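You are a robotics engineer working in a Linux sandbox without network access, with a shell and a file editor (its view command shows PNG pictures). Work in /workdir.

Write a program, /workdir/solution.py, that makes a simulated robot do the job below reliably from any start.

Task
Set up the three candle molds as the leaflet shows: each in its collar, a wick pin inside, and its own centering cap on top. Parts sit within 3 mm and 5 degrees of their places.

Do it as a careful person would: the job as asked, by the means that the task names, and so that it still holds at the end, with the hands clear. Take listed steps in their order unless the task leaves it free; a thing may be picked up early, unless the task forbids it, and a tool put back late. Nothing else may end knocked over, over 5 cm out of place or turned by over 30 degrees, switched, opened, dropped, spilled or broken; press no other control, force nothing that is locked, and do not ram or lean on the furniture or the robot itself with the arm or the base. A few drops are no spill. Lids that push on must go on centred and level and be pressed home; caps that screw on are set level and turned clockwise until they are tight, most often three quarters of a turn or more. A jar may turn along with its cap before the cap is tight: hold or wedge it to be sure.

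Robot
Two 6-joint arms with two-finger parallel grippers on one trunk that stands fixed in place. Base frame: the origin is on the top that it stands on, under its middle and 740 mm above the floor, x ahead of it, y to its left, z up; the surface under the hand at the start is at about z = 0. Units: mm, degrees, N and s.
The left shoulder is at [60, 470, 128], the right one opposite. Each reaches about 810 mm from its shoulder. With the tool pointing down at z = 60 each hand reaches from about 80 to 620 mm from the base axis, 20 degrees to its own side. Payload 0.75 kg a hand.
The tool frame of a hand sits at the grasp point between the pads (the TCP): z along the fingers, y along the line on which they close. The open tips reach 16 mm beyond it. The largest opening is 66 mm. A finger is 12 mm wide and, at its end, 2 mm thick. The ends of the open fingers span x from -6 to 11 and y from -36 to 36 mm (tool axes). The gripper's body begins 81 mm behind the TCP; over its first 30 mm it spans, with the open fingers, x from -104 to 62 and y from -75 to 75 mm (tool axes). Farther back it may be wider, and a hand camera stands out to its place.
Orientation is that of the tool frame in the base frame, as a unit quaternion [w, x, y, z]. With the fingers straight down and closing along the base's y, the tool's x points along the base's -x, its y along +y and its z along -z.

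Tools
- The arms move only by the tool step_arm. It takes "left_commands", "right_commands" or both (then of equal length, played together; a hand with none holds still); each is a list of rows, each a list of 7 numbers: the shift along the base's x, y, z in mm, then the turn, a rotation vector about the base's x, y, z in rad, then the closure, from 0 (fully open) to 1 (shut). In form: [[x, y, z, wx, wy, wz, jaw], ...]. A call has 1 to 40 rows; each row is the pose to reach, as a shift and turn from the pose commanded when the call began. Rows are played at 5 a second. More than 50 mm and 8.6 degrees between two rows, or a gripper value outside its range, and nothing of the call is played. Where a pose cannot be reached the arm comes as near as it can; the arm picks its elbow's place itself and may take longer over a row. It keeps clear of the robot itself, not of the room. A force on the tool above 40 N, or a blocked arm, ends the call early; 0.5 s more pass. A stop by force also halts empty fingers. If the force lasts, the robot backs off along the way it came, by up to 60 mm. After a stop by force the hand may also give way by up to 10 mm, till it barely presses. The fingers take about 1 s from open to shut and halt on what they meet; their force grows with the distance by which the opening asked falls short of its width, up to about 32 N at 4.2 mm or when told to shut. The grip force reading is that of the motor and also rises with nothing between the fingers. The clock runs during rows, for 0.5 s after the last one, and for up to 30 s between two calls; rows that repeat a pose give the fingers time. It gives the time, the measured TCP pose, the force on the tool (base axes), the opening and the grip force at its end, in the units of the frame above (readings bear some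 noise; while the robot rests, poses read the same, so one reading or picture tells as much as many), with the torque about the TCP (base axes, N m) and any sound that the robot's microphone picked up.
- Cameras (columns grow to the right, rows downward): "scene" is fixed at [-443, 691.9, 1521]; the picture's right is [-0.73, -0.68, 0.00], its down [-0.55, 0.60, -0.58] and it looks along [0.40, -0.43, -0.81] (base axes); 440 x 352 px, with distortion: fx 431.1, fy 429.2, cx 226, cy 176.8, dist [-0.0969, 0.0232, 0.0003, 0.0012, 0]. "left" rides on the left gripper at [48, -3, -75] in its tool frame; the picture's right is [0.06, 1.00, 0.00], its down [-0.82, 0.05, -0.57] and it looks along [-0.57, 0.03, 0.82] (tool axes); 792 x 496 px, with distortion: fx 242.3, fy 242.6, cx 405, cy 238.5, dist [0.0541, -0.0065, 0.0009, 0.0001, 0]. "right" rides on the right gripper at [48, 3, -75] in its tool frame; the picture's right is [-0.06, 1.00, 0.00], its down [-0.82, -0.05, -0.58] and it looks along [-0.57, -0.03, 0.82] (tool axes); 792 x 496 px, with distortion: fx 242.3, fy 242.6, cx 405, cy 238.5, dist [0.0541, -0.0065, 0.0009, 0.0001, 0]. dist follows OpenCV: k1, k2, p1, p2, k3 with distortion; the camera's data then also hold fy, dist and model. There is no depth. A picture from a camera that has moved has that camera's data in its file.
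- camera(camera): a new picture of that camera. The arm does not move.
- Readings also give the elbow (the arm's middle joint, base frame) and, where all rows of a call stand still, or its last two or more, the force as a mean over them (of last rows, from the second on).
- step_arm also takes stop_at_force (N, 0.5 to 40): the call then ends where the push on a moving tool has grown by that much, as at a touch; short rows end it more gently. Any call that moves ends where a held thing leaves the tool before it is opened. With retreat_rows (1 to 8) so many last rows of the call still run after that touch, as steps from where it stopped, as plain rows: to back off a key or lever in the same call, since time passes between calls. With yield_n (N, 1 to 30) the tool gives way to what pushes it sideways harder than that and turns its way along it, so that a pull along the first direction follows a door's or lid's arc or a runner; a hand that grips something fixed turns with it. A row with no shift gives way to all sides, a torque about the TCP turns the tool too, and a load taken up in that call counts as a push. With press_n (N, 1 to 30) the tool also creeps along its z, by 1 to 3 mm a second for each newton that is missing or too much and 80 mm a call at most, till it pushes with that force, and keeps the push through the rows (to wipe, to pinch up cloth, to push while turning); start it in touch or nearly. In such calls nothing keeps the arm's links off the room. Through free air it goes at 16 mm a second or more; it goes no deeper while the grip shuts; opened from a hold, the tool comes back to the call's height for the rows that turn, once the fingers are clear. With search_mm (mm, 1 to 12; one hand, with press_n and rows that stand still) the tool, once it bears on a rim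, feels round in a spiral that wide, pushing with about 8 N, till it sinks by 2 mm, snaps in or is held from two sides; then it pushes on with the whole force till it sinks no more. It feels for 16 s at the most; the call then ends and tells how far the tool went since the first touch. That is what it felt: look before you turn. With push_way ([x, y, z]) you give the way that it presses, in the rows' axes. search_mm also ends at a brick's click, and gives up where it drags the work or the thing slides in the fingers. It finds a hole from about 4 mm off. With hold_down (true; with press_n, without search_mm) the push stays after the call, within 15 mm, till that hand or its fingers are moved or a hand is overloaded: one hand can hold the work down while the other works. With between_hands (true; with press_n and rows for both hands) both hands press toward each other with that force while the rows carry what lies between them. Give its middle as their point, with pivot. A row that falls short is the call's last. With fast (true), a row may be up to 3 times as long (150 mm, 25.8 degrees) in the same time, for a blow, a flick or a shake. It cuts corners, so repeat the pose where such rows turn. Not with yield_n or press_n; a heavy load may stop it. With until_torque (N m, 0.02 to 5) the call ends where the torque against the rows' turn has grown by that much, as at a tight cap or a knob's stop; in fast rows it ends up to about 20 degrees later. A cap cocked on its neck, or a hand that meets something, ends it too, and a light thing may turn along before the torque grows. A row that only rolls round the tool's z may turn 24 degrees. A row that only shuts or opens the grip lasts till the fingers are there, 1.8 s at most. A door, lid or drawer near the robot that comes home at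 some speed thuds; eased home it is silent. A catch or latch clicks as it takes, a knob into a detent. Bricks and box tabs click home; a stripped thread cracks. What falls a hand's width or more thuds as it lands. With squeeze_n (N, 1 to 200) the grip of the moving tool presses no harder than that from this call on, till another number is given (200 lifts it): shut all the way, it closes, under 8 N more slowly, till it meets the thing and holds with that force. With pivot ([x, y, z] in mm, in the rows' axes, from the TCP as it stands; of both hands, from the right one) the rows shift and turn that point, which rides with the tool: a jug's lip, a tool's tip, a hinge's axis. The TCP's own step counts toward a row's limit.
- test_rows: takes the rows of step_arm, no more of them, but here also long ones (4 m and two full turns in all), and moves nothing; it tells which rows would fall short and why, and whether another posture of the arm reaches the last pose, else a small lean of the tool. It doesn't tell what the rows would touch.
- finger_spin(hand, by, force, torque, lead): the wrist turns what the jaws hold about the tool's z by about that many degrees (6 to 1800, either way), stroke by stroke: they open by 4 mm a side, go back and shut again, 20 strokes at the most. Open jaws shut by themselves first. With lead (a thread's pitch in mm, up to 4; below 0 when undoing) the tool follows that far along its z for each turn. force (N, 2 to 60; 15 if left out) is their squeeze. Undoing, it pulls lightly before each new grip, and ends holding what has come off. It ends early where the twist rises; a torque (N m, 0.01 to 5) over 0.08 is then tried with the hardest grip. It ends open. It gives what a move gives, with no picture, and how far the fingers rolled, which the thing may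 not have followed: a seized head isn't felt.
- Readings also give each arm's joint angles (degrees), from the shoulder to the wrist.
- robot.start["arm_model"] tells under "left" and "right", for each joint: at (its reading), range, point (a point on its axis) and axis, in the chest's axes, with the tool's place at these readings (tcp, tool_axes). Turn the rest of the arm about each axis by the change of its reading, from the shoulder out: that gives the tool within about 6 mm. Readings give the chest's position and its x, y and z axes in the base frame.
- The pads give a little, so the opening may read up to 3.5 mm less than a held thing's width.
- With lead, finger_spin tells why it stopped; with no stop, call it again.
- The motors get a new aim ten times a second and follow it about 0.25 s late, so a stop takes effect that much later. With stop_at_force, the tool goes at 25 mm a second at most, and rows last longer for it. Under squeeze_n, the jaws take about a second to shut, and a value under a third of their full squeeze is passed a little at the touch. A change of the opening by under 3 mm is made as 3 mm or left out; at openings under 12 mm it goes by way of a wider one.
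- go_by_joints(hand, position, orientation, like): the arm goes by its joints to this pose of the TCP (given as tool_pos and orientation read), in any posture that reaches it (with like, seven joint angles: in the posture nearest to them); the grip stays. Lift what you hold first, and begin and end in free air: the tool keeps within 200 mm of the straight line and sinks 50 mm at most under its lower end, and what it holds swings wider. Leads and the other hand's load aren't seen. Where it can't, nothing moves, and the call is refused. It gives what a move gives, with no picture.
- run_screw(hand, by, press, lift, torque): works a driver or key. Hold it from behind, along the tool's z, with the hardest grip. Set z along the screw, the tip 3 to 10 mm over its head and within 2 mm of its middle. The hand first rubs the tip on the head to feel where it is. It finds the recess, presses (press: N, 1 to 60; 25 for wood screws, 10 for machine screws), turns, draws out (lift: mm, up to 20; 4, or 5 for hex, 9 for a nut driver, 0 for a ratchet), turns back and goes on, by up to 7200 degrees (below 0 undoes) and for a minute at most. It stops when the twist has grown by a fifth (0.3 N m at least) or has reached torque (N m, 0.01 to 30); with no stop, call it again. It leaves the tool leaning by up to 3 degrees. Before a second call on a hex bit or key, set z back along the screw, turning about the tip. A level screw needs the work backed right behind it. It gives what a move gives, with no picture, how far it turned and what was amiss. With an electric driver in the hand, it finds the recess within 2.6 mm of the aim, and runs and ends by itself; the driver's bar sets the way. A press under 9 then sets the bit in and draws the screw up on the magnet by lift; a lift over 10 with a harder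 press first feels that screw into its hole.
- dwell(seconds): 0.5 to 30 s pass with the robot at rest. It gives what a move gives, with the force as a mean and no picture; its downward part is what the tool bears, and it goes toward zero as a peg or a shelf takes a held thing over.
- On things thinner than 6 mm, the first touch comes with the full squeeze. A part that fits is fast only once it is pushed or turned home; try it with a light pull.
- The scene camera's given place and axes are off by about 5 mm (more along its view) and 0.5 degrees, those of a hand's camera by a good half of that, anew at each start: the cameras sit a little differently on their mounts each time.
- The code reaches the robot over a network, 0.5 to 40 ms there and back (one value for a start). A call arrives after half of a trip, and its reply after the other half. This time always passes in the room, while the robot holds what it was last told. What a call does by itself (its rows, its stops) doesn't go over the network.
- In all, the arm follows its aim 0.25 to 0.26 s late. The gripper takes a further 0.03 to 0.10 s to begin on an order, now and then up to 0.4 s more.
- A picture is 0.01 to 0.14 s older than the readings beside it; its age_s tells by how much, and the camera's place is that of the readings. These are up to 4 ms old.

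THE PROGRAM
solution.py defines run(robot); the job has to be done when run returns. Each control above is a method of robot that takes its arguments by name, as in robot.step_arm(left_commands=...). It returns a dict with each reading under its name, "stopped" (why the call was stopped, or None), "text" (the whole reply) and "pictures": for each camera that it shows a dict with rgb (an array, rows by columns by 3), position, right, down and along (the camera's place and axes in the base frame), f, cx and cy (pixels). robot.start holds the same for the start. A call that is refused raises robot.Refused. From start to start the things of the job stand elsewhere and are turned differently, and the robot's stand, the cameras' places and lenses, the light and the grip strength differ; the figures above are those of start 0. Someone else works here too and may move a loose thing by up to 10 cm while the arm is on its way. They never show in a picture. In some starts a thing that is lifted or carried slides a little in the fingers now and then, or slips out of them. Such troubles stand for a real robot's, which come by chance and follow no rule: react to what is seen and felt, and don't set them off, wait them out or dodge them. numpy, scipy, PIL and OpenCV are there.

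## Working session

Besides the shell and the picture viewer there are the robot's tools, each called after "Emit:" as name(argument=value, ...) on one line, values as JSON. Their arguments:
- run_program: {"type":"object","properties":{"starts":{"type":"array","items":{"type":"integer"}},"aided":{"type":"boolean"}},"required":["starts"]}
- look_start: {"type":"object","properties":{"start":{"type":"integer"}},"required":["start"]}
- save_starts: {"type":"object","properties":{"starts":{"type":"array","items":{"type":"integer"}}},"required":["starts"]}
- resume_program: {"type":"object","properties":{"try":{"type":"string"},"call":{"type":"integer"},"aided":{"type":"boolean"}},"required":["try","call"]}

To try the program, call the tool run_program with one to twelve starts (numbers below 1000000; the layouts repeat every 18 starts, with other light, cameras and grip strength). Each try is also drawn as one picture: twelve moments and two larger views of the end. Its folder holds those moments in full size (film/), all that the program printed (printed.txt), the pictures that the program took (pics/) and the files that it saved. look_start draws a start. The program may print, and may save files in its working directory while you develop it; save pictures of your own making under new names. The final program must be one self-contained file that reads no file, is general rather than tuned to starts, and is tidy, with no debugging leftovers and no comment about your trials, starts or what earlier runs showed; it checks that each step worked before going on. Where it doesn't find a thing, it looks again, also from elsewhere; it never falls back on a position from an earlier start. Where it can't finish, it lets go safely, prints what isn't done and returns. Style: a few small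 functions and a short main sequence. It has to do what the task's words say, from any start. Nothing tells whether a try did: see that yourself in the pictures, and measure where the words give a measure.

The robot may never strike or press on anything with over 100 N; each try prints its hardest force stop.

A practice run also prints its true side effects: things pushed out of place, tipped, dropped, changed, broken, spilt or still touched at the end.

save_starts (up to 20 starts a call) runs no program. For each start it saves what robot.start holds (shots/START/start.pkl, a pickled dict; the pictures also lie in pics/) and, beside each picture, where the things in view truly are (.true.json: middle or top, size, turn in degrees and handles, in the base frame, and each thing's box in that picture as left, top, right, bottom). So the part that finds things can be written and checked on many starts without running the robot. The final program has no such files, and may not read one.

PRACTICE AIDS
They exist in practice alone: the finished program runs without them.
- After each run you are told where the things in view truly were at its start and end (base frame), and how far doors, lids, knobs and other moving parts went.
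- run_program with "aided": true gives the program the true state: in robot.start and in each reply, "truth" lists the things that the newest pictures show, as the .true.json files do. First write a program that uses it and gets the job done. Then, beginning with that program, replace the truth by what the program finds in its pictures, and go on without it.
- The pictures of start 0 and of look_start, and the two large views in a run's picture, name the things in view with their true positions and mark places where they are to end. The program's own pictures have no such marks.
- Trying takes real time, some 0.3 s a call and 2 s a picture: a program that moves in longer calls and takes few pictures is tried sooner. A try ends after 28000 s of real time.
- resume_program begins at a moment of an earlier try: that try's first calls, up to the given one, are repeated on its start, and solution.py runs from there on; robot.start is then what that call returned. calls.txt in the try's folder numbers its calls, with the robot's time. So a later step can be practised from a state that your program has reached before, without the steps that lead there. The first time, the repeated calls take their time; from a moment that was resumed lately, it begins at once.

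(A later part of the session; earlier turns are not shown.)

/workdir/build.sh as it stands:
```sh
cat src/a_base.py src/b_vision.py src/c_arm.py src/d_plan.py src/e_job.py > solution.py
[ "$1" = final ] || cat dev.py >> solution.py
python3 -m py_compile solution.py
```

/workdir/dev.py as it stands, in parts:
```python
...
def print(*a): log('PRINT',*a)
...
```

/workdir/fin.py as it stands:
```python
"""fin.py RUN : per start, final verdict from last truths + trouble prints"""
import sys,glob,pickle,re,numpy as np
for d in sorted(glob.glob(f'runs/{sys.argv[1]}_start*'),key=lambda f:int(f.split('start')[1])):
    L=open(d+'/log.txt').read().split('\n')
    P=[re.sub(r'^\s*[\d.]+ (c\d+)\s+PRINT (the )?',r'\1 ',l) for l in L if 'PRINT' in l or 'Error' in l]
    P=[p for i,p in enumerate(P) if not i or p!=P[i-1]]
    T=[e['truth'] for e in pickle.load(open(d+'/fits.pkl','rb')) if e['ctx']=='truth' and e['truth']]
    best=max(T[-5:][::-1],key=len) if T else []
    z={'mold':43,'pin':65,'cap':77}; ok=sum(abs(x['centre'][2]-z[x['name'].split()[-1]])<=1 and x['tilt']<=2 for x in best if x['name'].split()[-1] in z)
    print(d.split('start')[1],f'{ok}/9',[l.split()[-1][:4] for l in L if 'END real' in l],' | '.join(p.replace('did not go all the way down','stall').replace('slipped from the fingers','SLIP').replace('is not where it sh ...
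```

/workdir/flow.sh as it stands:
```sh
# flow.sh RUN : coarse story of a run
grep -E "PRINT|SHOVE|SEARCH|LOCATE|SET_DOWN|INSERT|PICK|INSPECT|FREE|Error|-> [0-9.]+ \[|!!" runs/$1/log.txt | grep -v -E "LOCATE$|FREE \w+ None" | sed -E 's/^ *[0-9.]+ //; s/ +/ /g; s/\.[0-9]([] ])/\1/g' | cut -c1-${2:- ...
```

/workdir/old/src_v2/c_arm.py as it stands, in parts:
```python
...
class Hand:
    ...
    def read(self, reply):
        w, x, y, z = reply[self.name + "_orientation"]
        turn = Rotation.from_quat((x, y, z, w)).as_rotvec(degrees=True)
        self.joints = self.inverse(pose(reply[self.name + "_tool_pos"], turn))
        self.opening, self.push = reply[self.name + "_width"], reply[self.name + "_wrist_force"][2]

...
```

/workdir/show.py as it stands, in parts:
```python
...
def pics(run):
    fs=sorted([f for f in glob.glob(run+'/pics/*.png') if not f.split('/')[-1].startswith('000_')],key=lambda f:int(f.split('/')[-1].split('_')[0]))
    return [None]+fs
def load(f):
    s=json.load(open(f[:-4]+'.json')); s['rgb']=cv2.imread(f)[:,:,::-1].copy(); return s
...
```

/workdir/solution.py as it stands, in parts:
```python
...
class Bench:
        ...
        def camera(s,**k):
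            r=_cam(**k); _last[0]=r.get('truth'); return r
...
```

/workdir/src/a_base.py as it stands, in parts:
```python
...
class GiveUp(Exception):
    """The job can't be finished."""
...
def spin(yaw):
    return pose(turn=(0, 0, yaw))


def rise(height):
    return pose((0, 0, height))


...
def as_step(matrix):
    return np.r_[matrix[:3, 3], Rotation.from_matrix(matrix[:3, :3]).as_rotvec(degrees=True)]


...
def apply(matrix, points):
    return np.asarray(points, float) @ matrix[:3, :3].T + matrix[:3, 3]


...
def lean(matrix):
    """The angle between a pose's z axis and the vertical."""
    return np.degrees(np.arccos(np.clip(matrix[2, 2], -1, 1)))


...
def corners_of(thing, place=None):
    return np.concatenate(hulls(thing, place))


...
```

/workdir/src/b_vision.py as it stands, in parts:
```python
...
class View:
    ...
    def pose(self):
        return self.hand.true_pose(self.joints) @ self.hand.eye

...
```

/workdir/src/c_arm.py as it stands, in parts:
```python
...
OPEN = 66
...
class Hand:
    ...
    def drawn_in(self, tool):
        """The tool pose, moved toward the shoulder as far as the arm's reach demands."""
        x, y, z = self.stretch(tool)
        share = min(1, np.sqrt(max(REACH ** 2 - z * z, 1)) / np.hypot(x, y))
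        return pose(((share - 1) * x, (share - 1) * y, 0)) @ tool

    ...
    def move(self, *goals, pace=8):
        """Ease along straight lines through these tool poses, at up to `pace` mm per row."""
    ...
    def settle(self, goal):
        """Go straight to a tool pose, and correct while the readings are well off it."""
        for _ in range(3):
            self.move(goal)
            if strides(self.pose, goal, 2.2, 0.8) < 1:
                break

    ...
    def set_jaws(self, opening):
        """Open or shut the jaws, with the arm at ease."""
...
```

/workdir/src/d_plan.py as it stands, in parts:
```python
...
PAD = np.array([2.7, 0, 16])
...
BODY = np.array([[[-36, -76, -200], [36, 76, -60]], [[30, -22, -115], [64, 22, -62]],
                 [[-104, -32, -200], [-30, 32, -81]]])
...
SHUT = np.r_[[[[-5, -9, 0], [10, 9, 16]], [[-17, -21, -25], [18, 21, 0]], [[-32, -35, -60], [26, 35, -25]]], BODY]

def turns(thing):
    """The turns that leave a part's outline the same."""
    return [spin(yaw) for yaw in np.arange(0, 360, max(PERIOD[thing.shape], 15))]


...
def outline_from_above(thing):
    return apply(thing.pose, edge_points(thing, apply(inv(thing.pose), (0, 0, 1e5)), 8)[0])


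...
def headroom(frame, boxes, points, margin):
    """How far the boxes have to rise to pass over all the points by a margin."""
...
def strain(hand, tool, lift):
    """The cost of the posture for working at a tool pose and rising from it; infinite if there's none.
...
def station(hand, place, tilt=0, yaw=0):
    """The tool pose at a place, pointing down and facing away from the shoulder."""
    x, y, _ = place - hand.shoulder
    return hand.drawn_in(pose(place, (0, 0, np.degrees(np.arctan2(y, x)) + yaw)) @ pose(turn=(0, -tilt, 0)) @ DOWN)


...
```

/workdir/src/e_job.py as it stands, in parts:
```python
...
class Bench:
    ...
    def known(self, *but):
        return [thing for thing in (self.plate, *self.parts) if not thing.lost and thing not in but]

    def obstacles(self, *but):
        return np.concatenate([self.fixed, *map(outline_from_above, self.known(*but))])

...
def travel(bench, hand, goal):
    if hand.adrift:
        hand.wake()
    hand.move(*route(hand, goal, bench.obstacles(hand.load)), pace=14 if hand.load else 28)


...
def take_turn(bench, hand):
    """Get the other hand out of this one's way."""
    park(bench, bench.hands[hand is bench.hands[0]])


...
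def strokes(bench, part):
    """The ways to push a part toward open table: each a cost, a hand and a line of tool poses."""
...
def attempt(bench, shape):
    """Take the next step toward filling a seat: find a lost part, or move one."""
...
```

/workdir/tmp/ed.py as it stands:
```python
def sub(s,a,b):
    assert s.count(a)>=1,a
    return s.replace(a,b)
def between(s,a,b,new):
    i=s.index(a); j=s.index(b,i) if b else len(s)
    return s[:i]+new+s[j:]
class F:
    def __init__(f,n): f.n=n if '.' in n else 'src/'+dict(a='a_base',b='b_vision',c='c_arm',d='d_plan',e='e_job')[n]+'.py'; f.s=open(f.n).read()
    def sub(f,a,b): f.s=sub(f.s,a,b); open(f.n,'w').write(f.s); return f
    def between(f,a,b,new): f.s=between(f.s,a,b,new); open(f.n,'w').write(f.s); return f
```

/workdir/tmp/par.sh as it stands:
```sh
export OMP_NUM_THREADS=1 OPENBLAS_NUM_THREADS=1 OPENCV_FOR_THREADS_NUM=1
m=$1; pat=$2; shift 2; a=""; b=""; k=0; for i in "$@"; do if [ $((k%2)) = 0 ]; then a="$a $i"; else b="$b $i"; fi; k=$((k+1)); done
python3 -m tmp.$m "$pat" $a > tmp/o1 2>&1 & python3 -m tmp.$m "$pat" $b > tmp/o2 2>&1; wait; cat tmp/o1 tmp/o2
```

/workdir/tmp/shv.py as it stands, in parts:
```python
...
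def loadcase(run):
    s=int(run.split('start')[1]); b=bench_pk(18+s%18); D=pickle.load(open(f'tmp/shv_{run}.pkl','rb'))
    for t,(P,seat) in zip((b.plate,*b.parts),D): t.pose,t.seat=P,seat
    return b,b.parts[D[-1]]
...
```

```bash
cd /workdir; python3 - <<'E'
exec(open('tmp/ed.py').read())
e=F('e')
e.between('def strokes(bench, part):','def attempt(','''def strokes(bench, part):
    """The ways to push a part toward open table: each a cost, a hand and a line of tool poses."""
    own, points = outline_from_above(part), bench.obstacles(part)
    middle, tall = corners_of(part).mean(0), KDTree(points[points[:, 2] > own[:, 2].min() + 5, :2])
    slants = product((-10, 10, 30), range(-120, 121, 40))
    for hand, (tilt, yaw), angle, back, length in product(bench.hands, slants, range(0, 360, 20), (0, 45, 65), (60, 110)):
        way = spin(angle)[:3, 0]
        start = station(hand, (middle - back * way) * (1, 1, 0) + (0, 0, 22), tilt, yaw) @ pose((-PAD[0], 0, 0))
        line = [pose(step * way) @ start for step in range(0, length + 1, 10)]
        if strain(hand, line[-1], 60) < np.inf:
            lift = max(0, headroom(start, SHUT, own, 4), *(headroom(tool, SHUT, points, 3) for tool in line))
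            line = [rise(lift) @ tool for tool in line]
            push = 10 * np.maximum.accumulate([headroom(tool, SHUT[:1], own, 0) > 8 for tool in line]).sum()
            room = tall.query(middle[:2] + np.outer(np.linspace(0, push, 5), way[:2]))[0].clip(0, 80)
            if push > 20 and strain(hand, start, 60) < np.inf:
                yield lift - room.sum() + norm(middle + push * way - (270, 0, 0)) / 6, hand, line


def shove(bench, part):
    """Push a part that is too hemmed in to be gripped into the open, with the fingers shut."""
    _, hand, line = min(strokes(bench, part), key=first, default=(0, None, None))
    if hand is None:
        raise GiveUp(f"no hand can move the {part}")
    take_turn(bench, hand)
    travel(bench, hand, hand.drawn_in(rise(140 - line[0][2, 3]) @ line[0]))
    hand.set_jaws(0)
    part.lost = True
    hand.settle(rise(25) @ line[0])
    hand.settle(line[0])
    hand.move(line[-1], pace=4)
    hand.move(line[-2], hand.drawn_in(rise(140 - line[0][2, 3]) @ line[-2]))
    hand.set_jaws(OPEN)


''')
E
cat > tmp/shv3.py <<'E'
from tmp.shv import *
for run in sys.argv[2:]:
    b,part=loadcase(run); t=time.time(); S=sorted(strokes(b,part),key=first); print(run,len(S),f'{time.time()-t:.0f}s',corners_of(part).mean(0),'plate',as_step(b.plate.pose))
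    for c,h,l in S[:4]: print(f'  {c:.0f}',h.name,apply(l[0],PAD),apply(l[-1],PAD),'z',l[0][:3,2],'y',l[0][:3,1])
E
sh tmp/par.sh shv3 x 030_start111 030_start113 029_start107
```

```text
030_start111 241 19s [398.9  35.4  22.3] plate [304.8  72.7   1.   -0.1   0.5  84. ]
  -289 left [384.2  72.8  32.2] [439.2 -22.4  32.2] z [ 0.5 -0.1 -0.9] y [0.2 1.  0. ]
  -287 left [374.3  90.2  25.6] [429.3  -5.1  25.6] z [ 0.5 -0.1 -0.9] y [0.2 1.  0. ]
  -285 right [370.2  98.7  24.2] [425.2   3.5  24.2] z [ 0.2  0.4 -0.9] y [-0.9  0.5  0. ]
  -284 right [373.9  94.6  25.4] [428.9  -0.6  25.4] z [ 0.5  0.2 -0.9] y [-0.4  0.9  0. ]
029_start107 0 26s [238.5 -43.6  37.3] plate [251.9 -95.6  -0.2  -0.6   0.3 -85.3]
030_start113 0 24s [201.8  99.8  16.1] plate [165.1  72.4  -0.4   0.    0.1  83.7]
```

```bash
cd /workdir; python3 - <<'E'
exec(open('tmp/ed.py').read())
d=F('d')
d.between('SHUT = ','\n\n\ndef turns','''SHUT = np.r_[[[[-2 - 0.39 * back, -2 - 0.43 * back, 16 - back], [8 + 0.24 * back, 2 + 0.43 * back, 29 - back]]
              for back in range(13, 79, 13)], BODY]''')
F('e').sub('headroom(tool, SHUT[:1], own, 0) > 8','headroom(tool, SHUT[:1], own, 0) > 6').sub('(0, 45, 65), (60, 110)','(-8, 20, 45, 65), (50, 110)')
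E
sh tmp/par.sh shv3 x 030_start113 029_start107
```

```text
030_start113 11 38s [201.8  99.8  16.1] plate [165.1  72.4  -0.4   0.    0.1  83.7]
  -122 left [208.1  97.6  29.4] [318.1  97.6  29.4] z [-0.1 -0.1 -1. ] y [-0.8  0.6  0. ]
  -36 left [208.1  97.6  29.4] [258.1  97.6  29.4] z [-0.1 -0.1 -1. ] y [-0.8  0.6  0. ]
  -35 left [207.1  99.3  30.7] [257.1  99.3  30.7] z [-0.2 -0.  -1. ] y [-0.2  1.   0. ]
  -22 left [248.9  57.3  18. ] [210.6  89.5  18. ] z [-0.2 -0.  -1. ] y [-0.3  1.   0. ]
029_start107 0 46s [238.5 -43.6  37.3] plate [251.9 -95.6  -0.2  -0.6   0.3 -85.3]
```

```bash
cd /workdir; cat > tmp/shv4.py <<'E'
from tmp.shv import *
b,part=loadcase('029_start107')
for t in b.known(): print(t,t.seat,apply(inv(b.plate.pose),t.pose[:3,3]),round(lean(t.pose)),end='; ')
own,points=outline_from_above(part),b.obstacles(part); middle=corners_of(part).mean(0); print(); print(apply(inv(b.plate.pose),own).min(0),apply(inv(b.plate.pose),own).max(0))
hand=b.hands[1]
for angle in (0,180):
  for tilt,yaw in product((-10,10,30),range(-120,121,40)):
    way=spin(angle+4)[:3,0]; start=station(hand,(middle-45*way)*(1,1,0)+(0,0,22),tilt,yaw)@pose((-PAD[0],0,0)); line=[pose(s*way)@start for s in range(0,51,10)]
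    if strain(hand,line[-1],60)<np.inf: print(angle,tilt,yaw,round(headroom(start,SHUT,own,4).clip(0)) if np.isfinite(headroom(start,SHUT,own,4)) else 0,[round(max(0,headroom(t,SHUT,points,3))) for t in line],[round(max(0,headroom(t,SHUT[:1],own,0))) for t in line])
E
python3 -m tmp.shv4
```

```text
plate None [0. 0. 0.] 1; round mold round [-100.    0.   10.] 1; square mold square [-0.3 -0.3 10. ] 1; hexagon mold hexagon [100.4  -0.1  10.2] 1; pin hexagon [100.5  -0.3  13.6] 1; pin square [ 0.6 -0.2 13.7] 1; pin round [-100.6   -0.2   13.8] 1; round cap round [-100.    0.   69.] 1; square cap square [-0.2 -0.3 69. ] 1; hexagon cap None [-47.2 -10.7  43.2] 135; 
[-79.  -41.4  17.4] [-26.6  22.3  63.7]
0 -10 -120 42 [32, 44, 52, 60, 59, 66] [0, 39, 46, 48, 38, 40]
0 -10 -80 36 [40, 56, 59, 60, 59, 59] [0, 40, 44, 45, 39, 40]
0 -10 -40 32 [37, 36, 47, 60, 59, 68] [0, 37, 48, 43, 41, 40]
0 -10 0 35 [36, 36, 48, 48, 60, 61] [0, 43, 45, 41, 39, 43]
0 -10 40 27 [38, 38, 47, 59, 60, 71] [0, 36, 45, 45, 39, 39]
0 -10 80 39 [29, 30, 32, 53, 58, 72] [0, 36, 44, 49, 37, 39]
0 -10 120 38 [2, 27, 41, 43, 54, 55] [0, 40, 43, 45, 38, 51]
0 10 -120 39 [33, 34, 35, 52, 58, 61] [0, 37, 48, 37, 38, 39]
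0 10 -80 38 [11, 39, 40, 42, 52, 57] [0, 42, 43, 38, 37, 39]
0 10 -40 39 [29, 30, 40, 54, 54, 66] [29, 40, 48, 44, 40, 51]
0 10 0 31 [38, 46, 56, 52, 48, 66] [0, 41, 48, 48, 52, 55]
0 10 40 29 [28, 29, 42, 53, 53, 66] [0, 37, 46, 48, 52, 53]
0 10 80 35 [38, 43, 49, 58, 58, 66] [0, 37, 44, 48, 38, 52]
0 10 120 29 [34, 39, 46, 59, 58, 59] [0, 38, 44, 43, 38, 37]
0 30 -120 38 [27, 31, 42, 60, 63, 72] [0, 37, 41, 34, 38, 40]
0 30 -80 39 [0, 0, 32, 38, 44, 60] [31, 40, 45, 38, 38, 42]
0 30 -40 38 [2, 21, 39, 59, 65, 63] [32, 41, 46, 38, 40, 49]
0 30 0 28 [42, 52, 65, 64, 63, 73] [0, 40, 46, 49, 51, 52]
0 30 40 32 [47, 53, 59, 59, 61, 74] [0, 34, 45, 50, 51, 52]
0 30 80 33 [66, 61, 61, 63, 65, 65] [0, 30, 44, 48, 43, 50]
0 30 120 30 [57, 55, 55, 65, 63, 65] [0, 30, 44, 42, 37, 39]
180 -10 -120 35 [59, 59, 59, 60, 59, 60] [0, 38, 50, 54, 40, 40]
180 -10 -80 44 [42, 44, 58, 59, 59, 60] [0, 45, 50, 53, 41, 38]
180 -10 -40 39 [39, 41, 53, 59, 60, 68] [0, 45, 51, 53, 40, 43]
180 -10 0 44 [37, 58, 71, 71, 63, 60] [0, 41, 52, 54, 40, 39]
180 -10 40 29 [48, 60, 60, 59, 60, 61] [0, 42, 52, 52, 40, 38]
180 -10 80 40 [47, 59, 61, 71, 71, 59] [0, 44, 53, 54, 39, 37]
180 -10 120 36 [51, 59, 59, 58, 55, 54] [0, 44, 52, 53, 51, 38]
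180 10 -120 37 [41, 52, 52, 58, 59, 59] [0, 37, 48, 52, 39, 38]
180 10 -80 36 [46, 58, 59, 58, 58, 53] [0, 38, 50, 53, 38, 37]
180 10 -40 28 [58, 58, 58, 55, 61, 66] [0, 37, 52, 52, 51, 41]
180 10 0 37 [42, 52, 66, 66, 66, 59] [0, 32, 51, 54, 53, 52]
180 10 40 29 [46, 46, 46, 52, 52, 65] [0, 43, 54, 54, 55, 52]
180 10 80 35 [44, 58, 65, 66, 67, 59] [0, 46, 50, 55, 52, 51]
180 10 120 44 [40, 48, 53, 55, 57, 59] [0, 45, 51, 53, 40, 38]
180 30 -120 38 [59, 56, 60, 65, 71, 65] [0, 38, 48, 49, 39, 37]
180 30 -80 35 [58, 64, 65, 65, 63, 50] [0, 35, 47, 52, 42, 39]
180 30 -40 35 [65, 64, 63, 63, 65, 64] [0, 28, 47, 54, 50, 48]
180 30 0 34 [59, 60, 64, 70, 74, 65] [0, 32, 53, 53, 52, 50]
180 30 40 31 [59, 62, 59, 73, 73, 59] [0, 35, 52, 52, 53, 50]
180 30 80 33 [47, 63, 69, 73, 63, 64] [25, 45, 50, 53, 49, 48]
180 30 120 42 [33, 39, 47, 53, 59, 65] [32, 45, 51, 54, 39, 36]
```

```bash
cd /workdir; cat > tmp/exp_res.py <<'E'

_survey=survey
def survey(bench):
    _survey(bench)
    D=_pk.load(open(f'/workdir/tmp/shv_030_start{_K}.pkl','rb'))
    for t,(P,seat) in zip(bench.parts,D[1:]): t.pose,t.seat,t.lost=P,seat,False
    if _K==113:
        for i,sh in ((3,'round'),(4,'square')): bench.parts[i].pose,bench.parts[i].seat=bench.seat('pin',sh),sh
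E
python3 - <<'E'
from tmp.shv import *
b,p=loadcase('030_start113'); print(b.parts.index(p),[(str(t),t.seat) for t in b.parts])
E
sh build.sh; cat tmp/exp_res.py >> solution.py; tail -3 runs/030_start111/calls.txt | cut -c1-150; tail -4 runs/030_start113/calls.txt | cut -c1-150
```

```text
5 [('round mold', 'round'), ('square mold', 'square'), ('hexagon mold', 'hexagon'), ('pin', None), ('pin', None), ('pin', None), ('round cap', None), ('square cap', None), ('hexagon cap', None)]
109 206.4 s step_arm
110 206.4 s camera
111 241.2 s step_arm
259 483.9 s step_arm
260 484.0 s camera
261 505.3 s step_arm
262 507.6 s step_arm
```

Emit:
resume_program(try="030_start111", call=110, aided=true)

```text
start 111: the program ran to its end; ended at 206 s after 0 calls; force stops 0; side effects: none; picture: runs/031_start111/film.png
truly, at the start (base frame, mm): pouring plate middle [304.0, 71.0, 11.0], turned 84.0 degrees; round mold middle [295.0, -428.0, 33.0], turned 129.0 degrees; wick pin middle [140.0, 208.0, 51.0], turned 88.0 degrees; round centering cap middle [466.0, 268.0, 8.0], turned 67.0 degrees; square mold middle [441.0, -41.0, 33.0], turned 126.0 degrees; wick pin middle [433.0, 63.0, 51.0], turned -43.0 degrees; square centering cap middle [239.0, 487.0, 8.0], turned 99.0 degrees; hexagon mold middle [234.0, -341.0, 33.0], turned 58.0 degrees; wick pin middle [175.0, 24.0, 51.0], turned -6.0 degrees; hexagon centering cap middle [110.0, 311.0, 8.0], turned -20.0 degrees; leaflet middle [628.0, -112.0, 133.0], turned -93.0 degrees
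truly, at the end (base frame, mm): pouring plate middle [304.0, 71.0, 11.0], turned 84.0 degrees; round mold middle [293.0, -28.0, 43.0], turned 144.0 degrees; wick pin middle [140.0, 208.0, 51.0], turned 88.0 degrees; round centering cap middle [466.0, 268.0, 8.0], turned 67.0 degrees; square mold middle [396.0, 33.0, 25.0], turned -156.0 degrees; wick pin middle [433.0, 63.0, 51.0], turned -43.0 degrees; square centering cap middle [239.0, 487.0, 8.0], turned 99.0 degrees; hexagon mold middle [234.0, -341.0, 33.0], turned 58.0 degrees; wick pin middle [175.0, 24.0, 51.0], turned -6.0 degrees; hexagon centering cap middle [110.0, 311.0, 8.0], turned -20.0 degrees; leaflet middle [628.0, -112.0, 133.0], turned -93.0 degrees
name])
                                                    ~~~~~~~~~~~~~~~~~^^^^^^
KeyError: 'left'
```

Emit:
resume_program(try="030_start113", call=260, aided=true)

```text
start 113: the program ran to its end; ended at 484 s after 0 calls; force stops 0; side effects: none; picture: runs/032_start113/film.png
truly, at the start (base frame, mm): pouring plate middle [160.0, 70.0, 11.0], turned 84.0 degrees; round mold middle [305.0, -146.0, 33.0], turned -47.0 degrees; wick pin middle [322.0, 53.0, 51.0], turned 153.0 degrees; round centering cap middle [358.0, 442.0, 8.0], turned 146.0 degrees; wick pin middle [410.0, 261.0, 51.0], turned -142.0 degrees; square centering cap middle [368.0, 151.0, 8.0], turned -9.0 degrees; hexagon mold middle [306.0, -341.0, 33.0], turned 13.0 degrees; wick pin middle [435.0, -35.0, 51.0], turned 41.0 degrees; hexagon centering cap middle [215.0, 384.0, 8.0], turned -171.0 degrees; leaflet middle [629.0, -34.0, 133.0], turned -85.0 degrees
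truly, at the end (base frame, mm): pouring plate middle [160.0, 70.0, 11.0], turned 84.0 degrees; round mold middle [149.0, -30.0, 43.0], turned -110.0 degrees; wick pin middle [149.0, -29.0, 65.0], turned 86.0 degrees; round centering cap middle [358.0, 442.0, 8.0], turned 146.0 degrees; square mold middle [159.0, 69.0, 43.0], turned 84.0 degrees; wick pin middle [174.0, 106.0, 16.0], turned -74.0 degrees; square centering cap middle [368.0, 151.0, 8.0], turned -9.0 degrees; hexagon mold middle [171.0, 169.0, 43.0], turned -37.0 degrees; wick pin middle [159.0, 69.0, 65.0], turned 35.0 degrees; hexagon centering cap middle [215.0, 384.0, 8.0], turned -171.0 degrees
name])
                                                    ~~~~~~~~~~~~~~~~~^^^^^^
KeyError: 'left'
```

```bash
cd /workdir; cat >> tmp/exp_res.py <<'E'
def experiment(robot):
    s=dict(robot.start); pics={}
    for n in('left','right'):
        r=robot.camera(camera=n); pics[n]=r['pictures'][n]; s.update(r)
    s['pictures']=pics; s['arm_model']=_pk.load(open('/workdir/shots/0/start.pkl','rb'))['arm_model']
    for n in('left','right'):
        w,x,y,z=s[n+'_orientation']; s['arm_model'][n]['tool_axes']=Rotation.from_quat((x,y,z,w)).as_matrix().T
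    robot.start=s; _run(robot)
E
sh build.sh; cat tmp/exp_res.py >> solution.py
```

```text
(no output)
```

Emit:
resume_program(try="030_start111", call=110, aided=true)

```text
start 111: the program ran to its end; ended at 918 s after 378 calls; force stops 0; side effects: none; picture: runs/033_start111/film.png
truly, at the start (base frame, mm): pouring plate middle [304.0, 71.0, 11.0], turned 84.0 degrees; round mold middle [295.0, -428.0, 33.0], turned 129.0 degrees; wick pin middle [140.0, 208.0, 51.0], turned 88.0 degrees; round centering cap middle [466.0, 268.0, 8.0], turned 67.0 degrees; square mold middle [441.0, -41.0, 33.0], turned 126.0 degrees; wick pin middle [433.0, 63.0, 51.0], turned -43.0 degrees; square centering cap middle [239.0, 487.0, 8.0], turned 99.0 degrees; hexagon mold middle [234.0, -341.0, 33.0], turned 58.0 degrees; wick pin middle [175.0, 24.0, 51.0], turned -6.0 degrees; hexagon centering cap middle [110.0, 311.0, 8.0], turned -20.0 degrees; leaflet middle [628.0, -112.0, 133.0], turned -93.0 degrees
truly, at the end (base frame, mm): pouring plate middle [304.0, 71.0, 11.0], turned 84.0 degrees; round mold middle [293.0, -29.0, 43.0], turned 144.0 degrees; wick pin middle [303.0, 71.0, 65.0], turned 144.0 degrees; round centering cap middle [293.0, -29.0, 77.0], turned 23.0 degrees; square mold middle [304.0, 70.0, 43.0], turned -6.0 degrees; wick pin middle [315.0, 171.0, 65.0], turned -47.0 degrees; square centering cap middle [303.0, 70.0, 77.0], turned 84.0 degrees; hexagon mold middle [315.0, 170.0, 43.0], turned 84.0 degrees; hexagon centering cap middle [316.0, 170.0, 77.0], turned -36.0 degrees
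```

Emit:
resume_program(try="030_start113", call=260, aided=true)

```text
start 113: the program ran to its end; ended at 929 s after 199 calls; force stops 0; side effects: none; picture: runs/034_start113/film.png
truly, at the start (base frame, mm): pouring plate middle [160.0, 70.0, 11.0], turned 84.0 degrees; round mold middle [305.0, -146.0, 33.0], turned -47.0 degrees; wick pin middle [322.0, 53.0, 51.0], turned 153.0 degrees; round centering cap middle [358.0, 442.0, 8.0], turned 146.0 degrees; wick pin middle [410.0, 261.0, 51.0], turned -142.0 degrees; square centering cap middle [368.0, 151.0, 8.0], turned -9.0 degrees; hexagon mold middle [306.0, -341.0, 33.0], turned 13.0 degrees; wick pin middle [435.0, -35.0, 51.0], turned 41.0 degrees; hexagon centering cap middle [215.0, 384.0, 8.0], turned -171.0 degrees; leaflet middle [629.0, -34.0, 133.0], turned -85.0 degrees
truly, at the end (base frame, mm): pouring plate middle [160.0, 70.0, 11.0], turned 84.0 degrees; round mold middle [149.0, -30.0, 43.0], turned -111.0 degrees; round centering cap middle [149.0, -30.0, 77.0], turned 39.0 degrees; square mold middle [159.0, 69.0, 43.0], turned 84.0 degrees; wick pin middle [171.0, 169.0, 65.0], turned 54.0 degrees; square centering cap middle [159.0, 69.0, 77.0], turned -6.0 degrees; hexagon mold middle [171.0, 169.0, 43.0], turned -37.0 degrees; wick pin middle [159.0, 69.0, 65.0], turned 35.0 degrees; hexagon centering cap middle [171.0, 169.0, 77.0], turned 143.0 degrees
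```

```bash
cd /workdir; python3 fin.py 033;  python3 fin.py 034; sh flow.sh 033_start111 | head -12;  sh flow.sh 034_start113 | head -14; cp -r src old/src_v8; sh build.sh
```

```text
111 9/9 ['655.'] c376 DONE
113 9/9 ['423.'] c197 DONE
c41 SHOVE square mold [368 21 21. ]
c48 SEARCH square mold [368 21 21. ]
c60 -> 0.30 [419 102 49. ] 105.67 (20s)
c72 -> 0.58 [388 -51 22. ] 91.26 (18s)
c72 PICK right square mold [388 -51 22. ]
c86 SET_DOWN right square mold [ 380. -180. 11]
c92 SEARCH square mold [ 380. -179 9]
c104 -> 0.63 [ 379 -185 1] 0.28 (19s)
c104 PICK right square mold [ 379 -185 1]
c113 INSERT right square mold square
c136 PICK right hexagon mold [ 237 -338 0. ]
c145 SET_DOWN right hexagon mold [180. -80. 0.]
c41 SHOVE pin [225 89 18]
c48 SEARCH pin [225 89 18]
c60 -> 0.60 [231. 86. 17] 89.08 (16s)
c60 SHOVE pin [231. 86. 17]
c69 SEARCH pin [231. 86. 17]
c81 -> 0.76 [246 73 0] 0.11 (17s)
c81 PICK left pin [246 73 0]
c90 INSERT left pin hexagon
c112 PICK left round cap [362 444 -0]
c121 INSERT left round cap round
c139 PICK left square cap [374. 153 -0]
c149 INSERT left square cap square
c163 PICK left hexagon cap [220 387 -0]
c172 INSERT left hexagon cap hexagon
```

Emit:
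run_program(starts=[119,120,121,122,123,124,125,126,127,128,129,130], aided=true)

```text
start 119: the program ran to its end; ended at 617 s after 365 calls; force stops 0; side effects: none; picture: runs/035_start119/film.png
truly, at the start (base frame, mm): pouring plate middle [148.0, -159.0, 11.0], turned -160.0 degrees; round mold middle [267.0, -573.0, 33.0], turned 2.0 degrees; wick pin middle [202.0, 25.0, 51.0], turned -138.0 degrees; round centering cap middle [407.0, 39.0, 8.0], turned 127.0 degrees; square mold middle [312.0, -434.0, 33.0], turned -131.0 degrees; wick pin middle [421.0, 160.0, 51.0], turned 126.0 degrees; square centering cap middle [275.0, 236.0, 8.0], turned -82.0 degrees; hexagon mold middle [397.0, -359.0, 33.0], turned 58.0 degrees; wick pin middle [350.0, -255.0, 51.0], turned 107.0 degrees; hexagon centering cap middle [175.0, 158.0, 8.0], turned 28.0 degrees; leaflet middle [636.0, -238.0, 133.0], turned -88.0 degrees
truly, at the end (base frame, mm): pouring plate middle [148.0, -159.0, 11.0], turned -160.0 degrees; round mold middle [243.0, -124.0, 43.0], turned 129.0 degrees; wick pin middle [243.0, -124.0, 65.0], turned -176.0 degrees; round centering cap middle [243.0, -124.0, 77.0], turned 132.0 degrees; square mold middle [148.0, -159.0, 43.0], turned -70.0 degrees; square centering cap middle [148.0, -158.0, 77.0], turned -160.0 degrees; hexagon mold middle [54.0, -192.0, 43.0], turned 140.0 degrees; wick pin middle [148.0, -158.0, 65.0], turned 112.0 degrees; hexagon centering cap middle [54.0, -192.0, 77.0], turned 19.0 degrees

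start 120: the program ran to its end; ended at 495 s after 309 calls; force stops 0; side effects: none; picture: runs/035_start120/film.png
truly, at the start (base frame, mm): pouring plate middle [247.0, 60.0, 11.0], turned -171.0 degrees; round mold middle [75.0, -157.0, 33.0], turned 51.0 degrees; wick pin middle [299.0, 477.0, 51.0], turned 25.0 degrees; round centering cap middle [308.0, 348.0, 8.0], turned 3.0 degrees; square mold middle [294.0, -60.0, 33.0], turned -173.0 degrees; wick pin middle [284.0, 256.0, 51.0], turned -59.0 degrees; square centering cap middle [68.0, 201.0, 8.0], turned -48.0 degrees; hexagon mold middle [189.0, -100.0, 33.0], turned 30.0 degrees; wick pin middle [214.0, -270.0, 51.0], turned -21.0 degrees; hexagon centering cap middle [184.0, 359.0, 8.0], turned 177.0 degrees; leaflet middle [561.0, 97.0, 133.0], turned -98.0 degrees
truly, at the end (base frame, mm): pouring plate middle [246.0, 60.0, 11.0], turned -171.0 degrees; round mold middle [345.0, 76.0, 43.0], turned 29.0 degrees; wick pin middle [247.0, 61.0, 65.0], turned 17.0 degrees; round centering cap middle [345.0, 76.0, 77.0], turned -51.0 degrees; square mold middle [247.0, 60.0, 43.0], turned -81.0 degrees; wick pin middle [345.0, 76.0, 65.0], turned -107.0 degrees; square centering cap middle [247.0, 61.0, 77.0], turned 9.0 degrees; hexagon mold middle [147.0, 45.0, 43.0], turned 9.0 degrees; wick pin middle [147.0, 45.0, 65.0], turned 1.0 degrees; hexagon centering cap middle [147.0, 45.0, 77.0], turned -171.0 degrees

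start 121: the program ran to its end; ended at 583 s after 361 calls; force stops 0; side effects: none; picture: runs/035_start121/film.png
truly, at the start (base frame, mm): pouring plate middle [289.0, -43.0, 11.0], turned -87.0 degrees; round mold middle [149.0, -251.0, 33.0], turned 101.0 degrees; wick pin middle [295.0, 398.0, 51.0], turned -54.0 degrees; round centering cap middle [443.0, 202.0, 8.0], turned 94.0 degrees; square mold middle [148.0, -41.0, 33.0], turned 108.0 degrees; wick pin middle [178.0, 102.0, 51.0], turned 23.0 degrees; square centering cap middle [335.0, 182.0, 8.0], turned -57.0 degrees; hexagon mold middle [427.0, -224.0, 33.0], turned -18.0 degrees; wick pin middle [192.0, -410.0, 51.0], turned 150.0 degrees; hexagon centering cap middle [201.0, 259.0, 8.0], turned -16.0 degrees; leaflet middle [650.0, 22.0, 133.0], turned -73.0 degrees
truly, at the end (base frame, mm): pouring plate middle [289.0, -43.0, 11.0], turned -87.0 degrees; round mold middle [285.0, 56.0, 43.0], turned 93.0 degrees; wick pin middle [294.0, -144.0, 65.0], turned -82.0 degrees; round centering cap middle [285.0, 57.0, 77.0], turned 32.0 degrees; square mold middle [289.0, -43.0, 43.0], turned 3.0 degrees; square centering cap middle [290.0, -43.0, 77.0], turned -87.0 degrees; hexagon mold middle [295.0, -144.0, 43.0], turned -27.0 degrees; hexagon centering cap middle [295.0, -144.0, 77.0], turned -27.0 degrees

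start 122: the program ran to its end; ended at 529 s after 317 calls; force stops 0; side effects: none; picture: runs/035_start122/film.png
truly, at the start (base frame, mm): pouring plate middle [244.0, -69.0, 11.0], turned 96.0 degrees; round mold middle [249.0, -499.0, 33.0], turned -79.0 degrees; wick pin middle [493.0, 115.0, 51.0], turned 2.0 degrees; round centering cap middle [130.0, 328.0, 8.0], turned 130.0 degrees; square mold middle [66.0, -153.0, 33.0], turned -107.0 degrees; wick pin middle [401.0, -79.0, 51.0], turned 165.0 degrees; square centering cap middle [349.0, 188.0, 8.0], turned -82.0 degrees; hexagon mold middle [271.0, -278.0, 33.0], turned -180.0 degrees; wick pin middle [57.0, -272.0, 51.0], turned -92.0 degrees; hexagon centering cap middle [154.0, 223.0, 8.0], turned 80.0 degrees; leaflet middle [615.0, -185.0, 133.0], turned -101.0 degrees
truly, at the end (base frame, mm): pouring plate middle [244.0, -69.0, 11.0], turned 96.0 degrees; round mold middle [254.0, -168.0, 43.0], turned -42.0 degrees; wick pin middle [234.0, 31.0, 65.0], turned -51.0 degrees; round centering cap middle [254.0, -168.0, 77.0], turned -55.0 degrees; square mold middle [244.0, -69.0, 43.0], turned -174.0 degrees; wick pin middle [254.0, -169.0, 65.0], turned -129.0 degrees; square centering cap middle [245.0, -69.0, 77.0], turned -84.0 degrees; hexagon mold middle [233.0, 31.0, 43.0], turned 156.0 degrees; wick pin middle [244.0, -69.0, 65.0], turned -88.0 degrees; hexagon centering cap middle [234.0, 31.0, 77.0], turned 36.0 degrees

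start 123: the program ran to its end; ended at 601 s after 346 calls; force stops 0; side effects: none; picture: runs/035_start123/film.png
truly, at the start (base frame, mm): pouring plate middle [254.0, 63.0, 11.0], turned -83.0 degrees; round mold middle [445.0, -208.0, 33.0], turned 64.0 degrees; wick pin middle [471.0, 251.0, 51.0], turned 65.0 degrees; round centering cap middle [494.0, 373.0, 8.0], turned 55.0 degrees; square mold middle [133.0, -290.0, 33.0], turned 55.0 degrees; wick pin middle [294.0, 336.0, 51.0], turned -37.0 degrees; square centering cap middle [199.0, 322.0, 8.0], turned 32.0 degrees; hexagon mold middle [393.0, -39.0, 33.0], turned -106.0 degrees; wick pin middle [217.0, -274.0, 51.0], turned -175.0 degrees; hexagon centering cap middle [337.0, 435.0, 8.0], turned 133.0 degrees; leaflet middle [663.0, 16.0, 133.0], turned -97.0 degrees
truly, at the end (base frame, mm): pouring plate middle [254.0, 63.0, 11.0], turned -83.0 degrees; round mold middle [243.0, 163.0, 43.0], turned 172.0 degrees; wick pin middle [254.0, 63.0, 65.0], turned 86.0 degrees; round centering cap middle [243.0, 163.0, 77.0], turned -54.0 degrees; square mold middle [254.0, 63.0, 43.0], turned 97.0 degrees; wick pin middle [242.0, 163.0, 65.0], turned 0.0 degrees; square centering cap middle [254.0, 63.0, 77.0], turned 97.0 degrees; hexagon mold middle [266.0, -36.0, 43.0], turned -143.0 degrees; hexagon centering cap middle [267.0, -36.0, 77.0], turned 37.0 degrees

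start 124: the program ran to its end; ended at 594 s after 347 calls; force stops 0; side effects: none; picture: runs/035_start124/film.png
truly, at the start (base frame, mm): pouring plate middle [250.0, 121.0, 11.0], turned 84.0 degrees; round mold middle [243.0, -143.0, 33.0], turned 17.0 degrees; wick pin middle [460.0, 362.0, 51.0], turned -171.0 degrees; round centering cap middle [443.0, 232.0, 8.0], turned 44.0 degrees; square mold middle [209.0, -309.0, 33.0], turned -42.0 degrees; wick pin middle [288.0, 346.0, 51.0], turned 19.0 degrees; square centering cap middle [456.0, 137.0, 8.0], turned -92.0 degrees; hexagon mold middle [323.0, -266.0, 33.0], turned -86.0 degrees; wick pin middle [467.0, -282.0, 51.0], turned 118.0 degrees; hexagon centering cap middle [92.0, 323.0, 8.0], turned 29.0 degrees; leaflet middle [674.0, -43.0, 133.0], turned -98.0 degrees
truly, at the end (base frame, mm): pouring plate middle [250.0, 121.0, 11.0], turned 84.0 degrees; round mold middle [239.0, 22.0, 43.0], turned -32.0 degrees; wick pin middle [249.0, 121.0, 65.0], turned 179.0 degrees; round centering cap middle [239.0, 22.0, 77.0], turned -18.0 degrees; square mold middle [249.0, 120.0, 43.0], turned -6.0 degrees; square centering cap middle [249.0, 120.0, 77.0], turned -96.0 degrees; hexagon mold middle [261.0, 221.0, 43.0], turned -96.0 degrees; wick pin middle [261.0, 221.0, 65.0], turned -116.0 degrees; hexagon centering cap middle [261.0, 221.0, 77.0], turned 24.0 degrees

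start 125: the program ran to its end; ended at 912 s after 469 calls; force stops 1, the hardest at 40 N; side effects: none; picture: runs/035_start125/film.png
truly, at the start (base frame, mm): pouring plate middle [248.0, -99.0, 11.0], turned -86.0 degrees; round mold middle [292.0, -333.0, 33.0], turned -65.0 degrees; wick pin middle [402.0, -166.0, 51.0], turned 47.0 degrees; round centering cap middle [147.0, 153.0, 8.0], turned -95.0 degrees; square mold middle [400.0, -408.0, 33.0], turned 92.0 degrees; wick pin middle [319.0, 192.0, 51.0], turned 76.0 degrees; square centering cap middle [240.0, 184.0, 8.0], turned -28.0 degrees; hexagon mold middle [431.0, -81.0, 33.0], turned 170.0 degrees; wick pin middle [119.0, -192.0, 51.0], turned 175.0 degrees; hexagon centering cap middle [116.0, 279.0, 8.0], turned -140.0 degrees; leaflet middle [627.0, -123.0, 133.0], turned -82.0 degrees
truly, at the end (base frame, mm): pouring plate middle [248.0, -99.0, 11.0], turned -86.0 degrees; round mold middle [240.0, 1.0, 43.0], turned -73.0 degrees; wick pin middle [248.0, -99.0, 65.0], turned 98.0 degrees; round centering cap middle [240.0, 1.0, 77.0], turned -71.0 degrees; square mold middle [248.0, -98.0, 43.0], turned 95.0 degrees; wick pin middle [240.0, 1.0, 65.0], turned 21.0 degrees; square centering cap middle [249.0, -99.0, 77.0], turned -85.0 degrees; hexagon mold middle [256.0, -198.0, 43.0], turned 155.0 degrees; wick pin middle [254.0, -191.0, 67.0], turned -149.0 degrees; hexagon centering cap middle [256.0, -199.0, 77.0], turned -145.0 degrees

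start 126: the program ran to its end; ended at 977 s after 466 calls; force stops 1, the hardest at 40 N; side effects: none; picture: runs/035_start126/film.png
truly, at the start (base frame, mm): pouring plate middle [245.0, -71.0, 11.0], turned 69.0 degrees; round mold middle [465.0, -242.0, 33.0], turned 82.0 degrees; wick pin middle [407.0, 372.0, 51.0], turned 5.0 degrees; round centering cap middle [481.0, 235.0, 8.0], turned 58.0 degrees; square mold middle [121.0, -277.0, 33.0], turned 176.0 degrees; wick pin middle [453.0, -106.0, 51.0], turned 159.0 degrees; square centering cap middle [473.0, 38.0, 8.0], turned -9.0 degrees; hexagon mold middle [348.0, -363.0, 33.0], turned 68.0 degrees; wick pin middle [321.0, -460.0, 51.0], turned 102.0 degrees; hexagon centering cap middle [207.0, 287.0, 8.0], turned -151.0 degrees; leaflet middle [678.0, -87.0, 133.0], turned -87.0 degrees
truly, at the end (base frame, mm): pouring plate middle [245.0, -71.0, 11.0], turned 69.0 degrees; round mold middle [209.0, -164.0, 43.0], turned 46.0 degrees; wick pin middle [282.0, 27.0, 66.0], turned -60.0 degrees; round centering cap middle [209.0, -164.0, 77.0], turned 9.0 degrees; square mold middle [277.0, -31.0, 49.0], turned 79.0 degrees; wick pin middle [280.0, -24.0, 70.0], turned -147.0 degrees; square centering cap middle [230.0, -87.0, 27.0], turned -112.0 degrees; hexagon mold middle [282.0, 25.0, 45.0], turned 69.0 degrees; wick pin middle [209.0, -165.0, 65.0], turned 158.0 degrees; hexagon centering cap middle [207.0, 287.0, 8.0], turned -151.0 degrees

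start 127: the program ran to its end; ended at 695 s after 399 calls; force stops 0; side effects: none; picture: runs/035_start127/film.png
truly, at the start (base frame, mm): pouring plate middle [240.0, -35.0, 11.0], turned -99.0 degrees; round mold middle [433.0, -184.0, 33.0], turned -48.0 degrees; wick pin middle [410.0, -3.0, 51.0], turned -151.0 degrees; round centering cap middle [301.0, 190.0, 8.0], turned -90.0 degrees; square mold middle [286.0, -274.0, 33.0], turned -5.0 degrees; wick pin middle [113.0, 351.0, 51.0], turned -124.0 degrees; square centering cap middle [190.0, 214.0, 8.0], turned -108.0 degrees; hexagon mold middle [397.0, -91.0, 33.0], turned 144.0 degrees; wick pin middle [119.0, 85.0, 51.0], turned 92.0 degrees; hexagon centering cap middle [424.0, 162.0, 8.0], turned -9.0 degrees; leaflet middle [620.0, -107.0, 133.0], turned -100.0 degrees
truly, at the end (base frame, mm): pouring plate middle [240.0, -35.0, 11.0], turned -99.0 degrees; round mold middle [255.0, 64.0, 43.0], turned -23.0 degrees; wick pin middle [240.0, -36.0, 65.0], turned -145.0 degrees; round centering cap middle [255.0, 64.0, 77.0], turned -53.0 degrees; square mold middle [240.0, -35.0, 43.0], turned -99.0 degrees; wick pin middle [224.0, -134.0, 65.0], turned -118.0 degrees; square centering cap middle [240.0, -36.0, 77.0], turned 171.0 degrees; hexagon mold middle [224.0, -134.0, 43.0], turned 141.0 degrees; wick pin middle [255.0, 64.0, 65.0], turned 172.0 degrees; hexagon centering cap middle [223.0, -134.0, 77.0], turned 21.0 degrees

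start 128: the program ran to its end; ended at 561 s after 345 calls; force stops 0; side effects: none; picture: runs/035_start128/film.png
truly, at the start (base frame, mm): pouring plate middle [306.0, 58.0, 11.0], turned -89.0 degrees; round mold middle [340.0, -349.0, 33.0], turned 130.0 degrees; wick pin middle [176.0, 188.0, 51.0], turned 164.0 degrees; round centering cap middle [218.0, 313.0, 8.0], turned -155.0 degrees; square mold middle [419.0, -57.0, 33.0], turned -130.0 degrees; wick pin middle [311.0, 419.0, 51.0], turned -117.0 degrees; square centering cap middle [119.0, 41.0, 8.0], turned 160.0 degrees; hexagon mold middle [299.0, -212.0, 33.0], turned 172.0 degrees; wick pin middle [210.0, -152.0, 51.0], turned 174.0 degrees; hexagon centering cap middle [412.0, 312.0, 8.0], turned 137.0 degrees; leaflet middle [638.0, 41.0, 133.0], turned -70.0 degrees
truly, at the end (base frame, mm): pouring plate middle [306.0, 58.0, 11.0], turned -89.0 degrees; round mold middle [305.0, 158.0, 43.0], turned -127.0 degrees; wick pin middle [305.0, 58.0, 65.0], turned -136.0 degrees; round centering cap middle [305.0, 158.0, 77.0], turned -103.0 degrees; square mold middle [306.0, 58.0, 43.0], turned -90.0 degrees; wick pin middle [305.0, 158.0, 65.0], turned -103.0 degrees; square centering cap middle [305.0, 57.0, 77.0], turned -180.0 degrees; hexagon mold middle [307.0, -42.0, 43.0], turned 151.0 degrees; hexagon centering cap middle [306.0, -42.0, 77.0], turned 91.0 degrees

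start 129: the program ran to its end; ended at 660 s after 393 calls; force stops 0; side effects: none; picture: runs/035_start129/film.png
truly, at the start (base frame, mm): pouring plate middle [304.0, 71.0, 11.0], turned 84.0 degrees; round mold middle [295.0, -428.0, 33.0], turned 129.0 degrees; wick pin middle [140.0, 208.0, 51.0], turned 88.0 degrees; round centering cap middle [466.0, 268.0, 8.0], turned 67.0 degrees; square mold middle [441.0, -41.0, 33.0], turned 126.0 degrees; wick pin middle [433.0, 63.0, 51.0], turned -43.0 degrees; square centering cap middle [239.0, 487.0, 8.0], turned 99.0 degrees; hexagon mold middle [234.0, -341.0, 33.0], turned 58.0 degrees; wick pin middle [175.0, 24.0, 51.0], turned -6.0 degrees; hexagon centering cap middle [110.0, 311.0, 8.0], turned -20.0 degrees; leaflet middle [628.0, -112.0, 133.0], turned -93.0 degrees
truly, at the end (base frame, mm): pouring plate middle [304.0, 71.0, 11.0], turned 84.0 degrees; round mold middle [293.0, -28.0, 44.0], turned 138.0 degrees; wick pin middle [303.0, 72.0, 65.0], turned 145.0 degrees; round centering cap middle [294.0, -28.0, 78.0], turned 31.0 degrees; square mold middle [303.0, 71.0, 43.0], turned 174.0 degrees; wick pin middle [314.0, 171.0, 65.0], turned -46.0 degrees; square centering cap middle [303.0, 72.0, 77.0], turned 84.0 degrees; hexagon mold middle [315.0, 171.0, 43.0], turned 83.0 degrees; hexagon centering cap middle [315.0, 171.0, 77.0], turned -37.0 degrees

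start 130: the program ran to its end; ended at 521 s after 315 calls; force stops 0; side effects: none; picture: runs/035_start130/film.png
truly, at the start (base frame, mm): pouring plate middle [215.0, -23.0, 11.0], turned -131.0 degrees; round mold middle [251.0, -446.0, 33.0], turned 141.0 degrees; wick pin middle [494.0, 133.0, 51.0], turned 104.0 degrees; round centering cap middle [307.0, 266.0, 8.0], turned -141.0 degrees; square mold middle [401.0, -276.0, 33.0], turned 54.0 degrees; wick pin middle [144.0, 203.0, 51.0], turned 130.0 degrees; square centering cap middle [424.0, 301.0, 8.0], turned -98.0 degrees; hexagon mold middle [423.0, -83.0, 33.0], turned -97.0 degrees; wick pin middle [408.0, 86.0, 51.0], turned 132.0 degrees; hexagon centering cap middle [179.0, 335.0, 8.0], turned 57.0 degrees; leaflet middle [670.0, 61.0, 133.0], turned -79.0 degrees
truly, at the end (base frame, mm): pouring plate middle [215.0, -23.0, 11.0], turned -131.0 degrees; round mold middle [281.0, 53.0, 43.0], turned -148.0 degrees; wick pin middle [149.0, -97.0, 65.0], turned 62.0 degrees; round centering cap middle [281.0, 53.0, 77.0], turned -147.0 degrees; square mold middle [215.0, -22.0, 43.0], turned 139.0 degrees; square centering cap middle [215.0, -21.0, 77.0], turned 139.0 degrees; hexagon mold middle [149.0, -97.0, 43.0], turned -11.0 degrees; hexagon centering cap middle [149.0, -97.0, 77.0], turned 109.0 degrees
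```

```bash
cd /workdir; python3 fin.py 035 | cut -c1-420; grep -n -E "PRINT|!!" runs/035_start125/log.txt | cut -c1-170 | head -30
```

```text
119 9/9 ['664.'] c167 pin SLIP | c365 DONE
120 9/9 ['569.'] c309 DONE
121 9/9 ['644.'] c361 DONE
122 9/9 ['608.'] c317 DONE
123 9/9 ['682.'] c118 hexagon mold GONE | c346 DONE
124 9/9 ['648.'] c347 DONE
125 8/9 ['1013'] c66 round mold does not sit right | c293 plate GONE | c301 left arm stopped: stopped in row 8 (left hand): the force on the  | c302 left arm refused: it found no way there; nothing moved | c310 left arm stopped: stopped in row 5 (left hand): the arm was block | c311 left arm refused: it found no way there; nothing moved | c373 hexagon cap GONE | c469 DONE
126 3/9 ['1161'] c296 plate GONE | c315 square cap stall | c328 square cap stall | c345 plate GONE | c388 plate GONE | c390 left arm stopped: stopped in row 40 (left hand): the force on the | c395 left arm stopped: stopped in row 9 (left hand): the arm was block | c396 left arm refused: it found no way there; nothing moved | c451 square cap does not sit right | c465 no hand can move the square cap | c466 Not in place
127 9/9 ['797.'] c45 round mold GONE | c314 square cap stall | c399 DONE
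128 9/9 ['621.'] c178 pin does not sit right | c345 DONE
129 9/9 ['725.'] c108 hexagon mold GONE | c209 pin did not go in | c393 DONE
130 9/9 ['584.'] c315 DONE
64: 127.0 c66  PRINT the round mold does not sit right
392: 496.4 c293   PRINT the plate is not where it should be
401: 530.0 c301     !! stopped in row 8 (left hand): the force on the tool passed its limit at 40 N (the readings are from after the stop) (hand on the other arm); the co
403: 530.0 c301   PRINT the left arm stopped: stopped in row 8 (left hand): the force on the tool passed its limit at 40 N (the readings are from after the stop) (hand on
406: 530.0 c302   PRINT the left arm refused: it found no way there; nothing moved
414: 546.4 c310     !! stopped in row 5 (left hand): the arm was blocked (hand on the other arm); the commanded pose is now the measured one
416: 546.4 c310   PRINT the left arm stopped: stopped in row 5 (left hand): the arm was blocked (hand on the other arm); the commanded pose is now the measured one
418: 546.4 c310 PRINT the left arm stopped: stopped in row 5 (left hand): the arm was blocked (hand on the other arm); the commanded pose is now the measured one
423: 546.4 c311 PRINT the left arm refused: it found no way there; nothing moved
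507: 668.9 c373 PRINT the hexagon cap is not where it should be
682: 912.3 c469 PRINT All three molds are set up.
```

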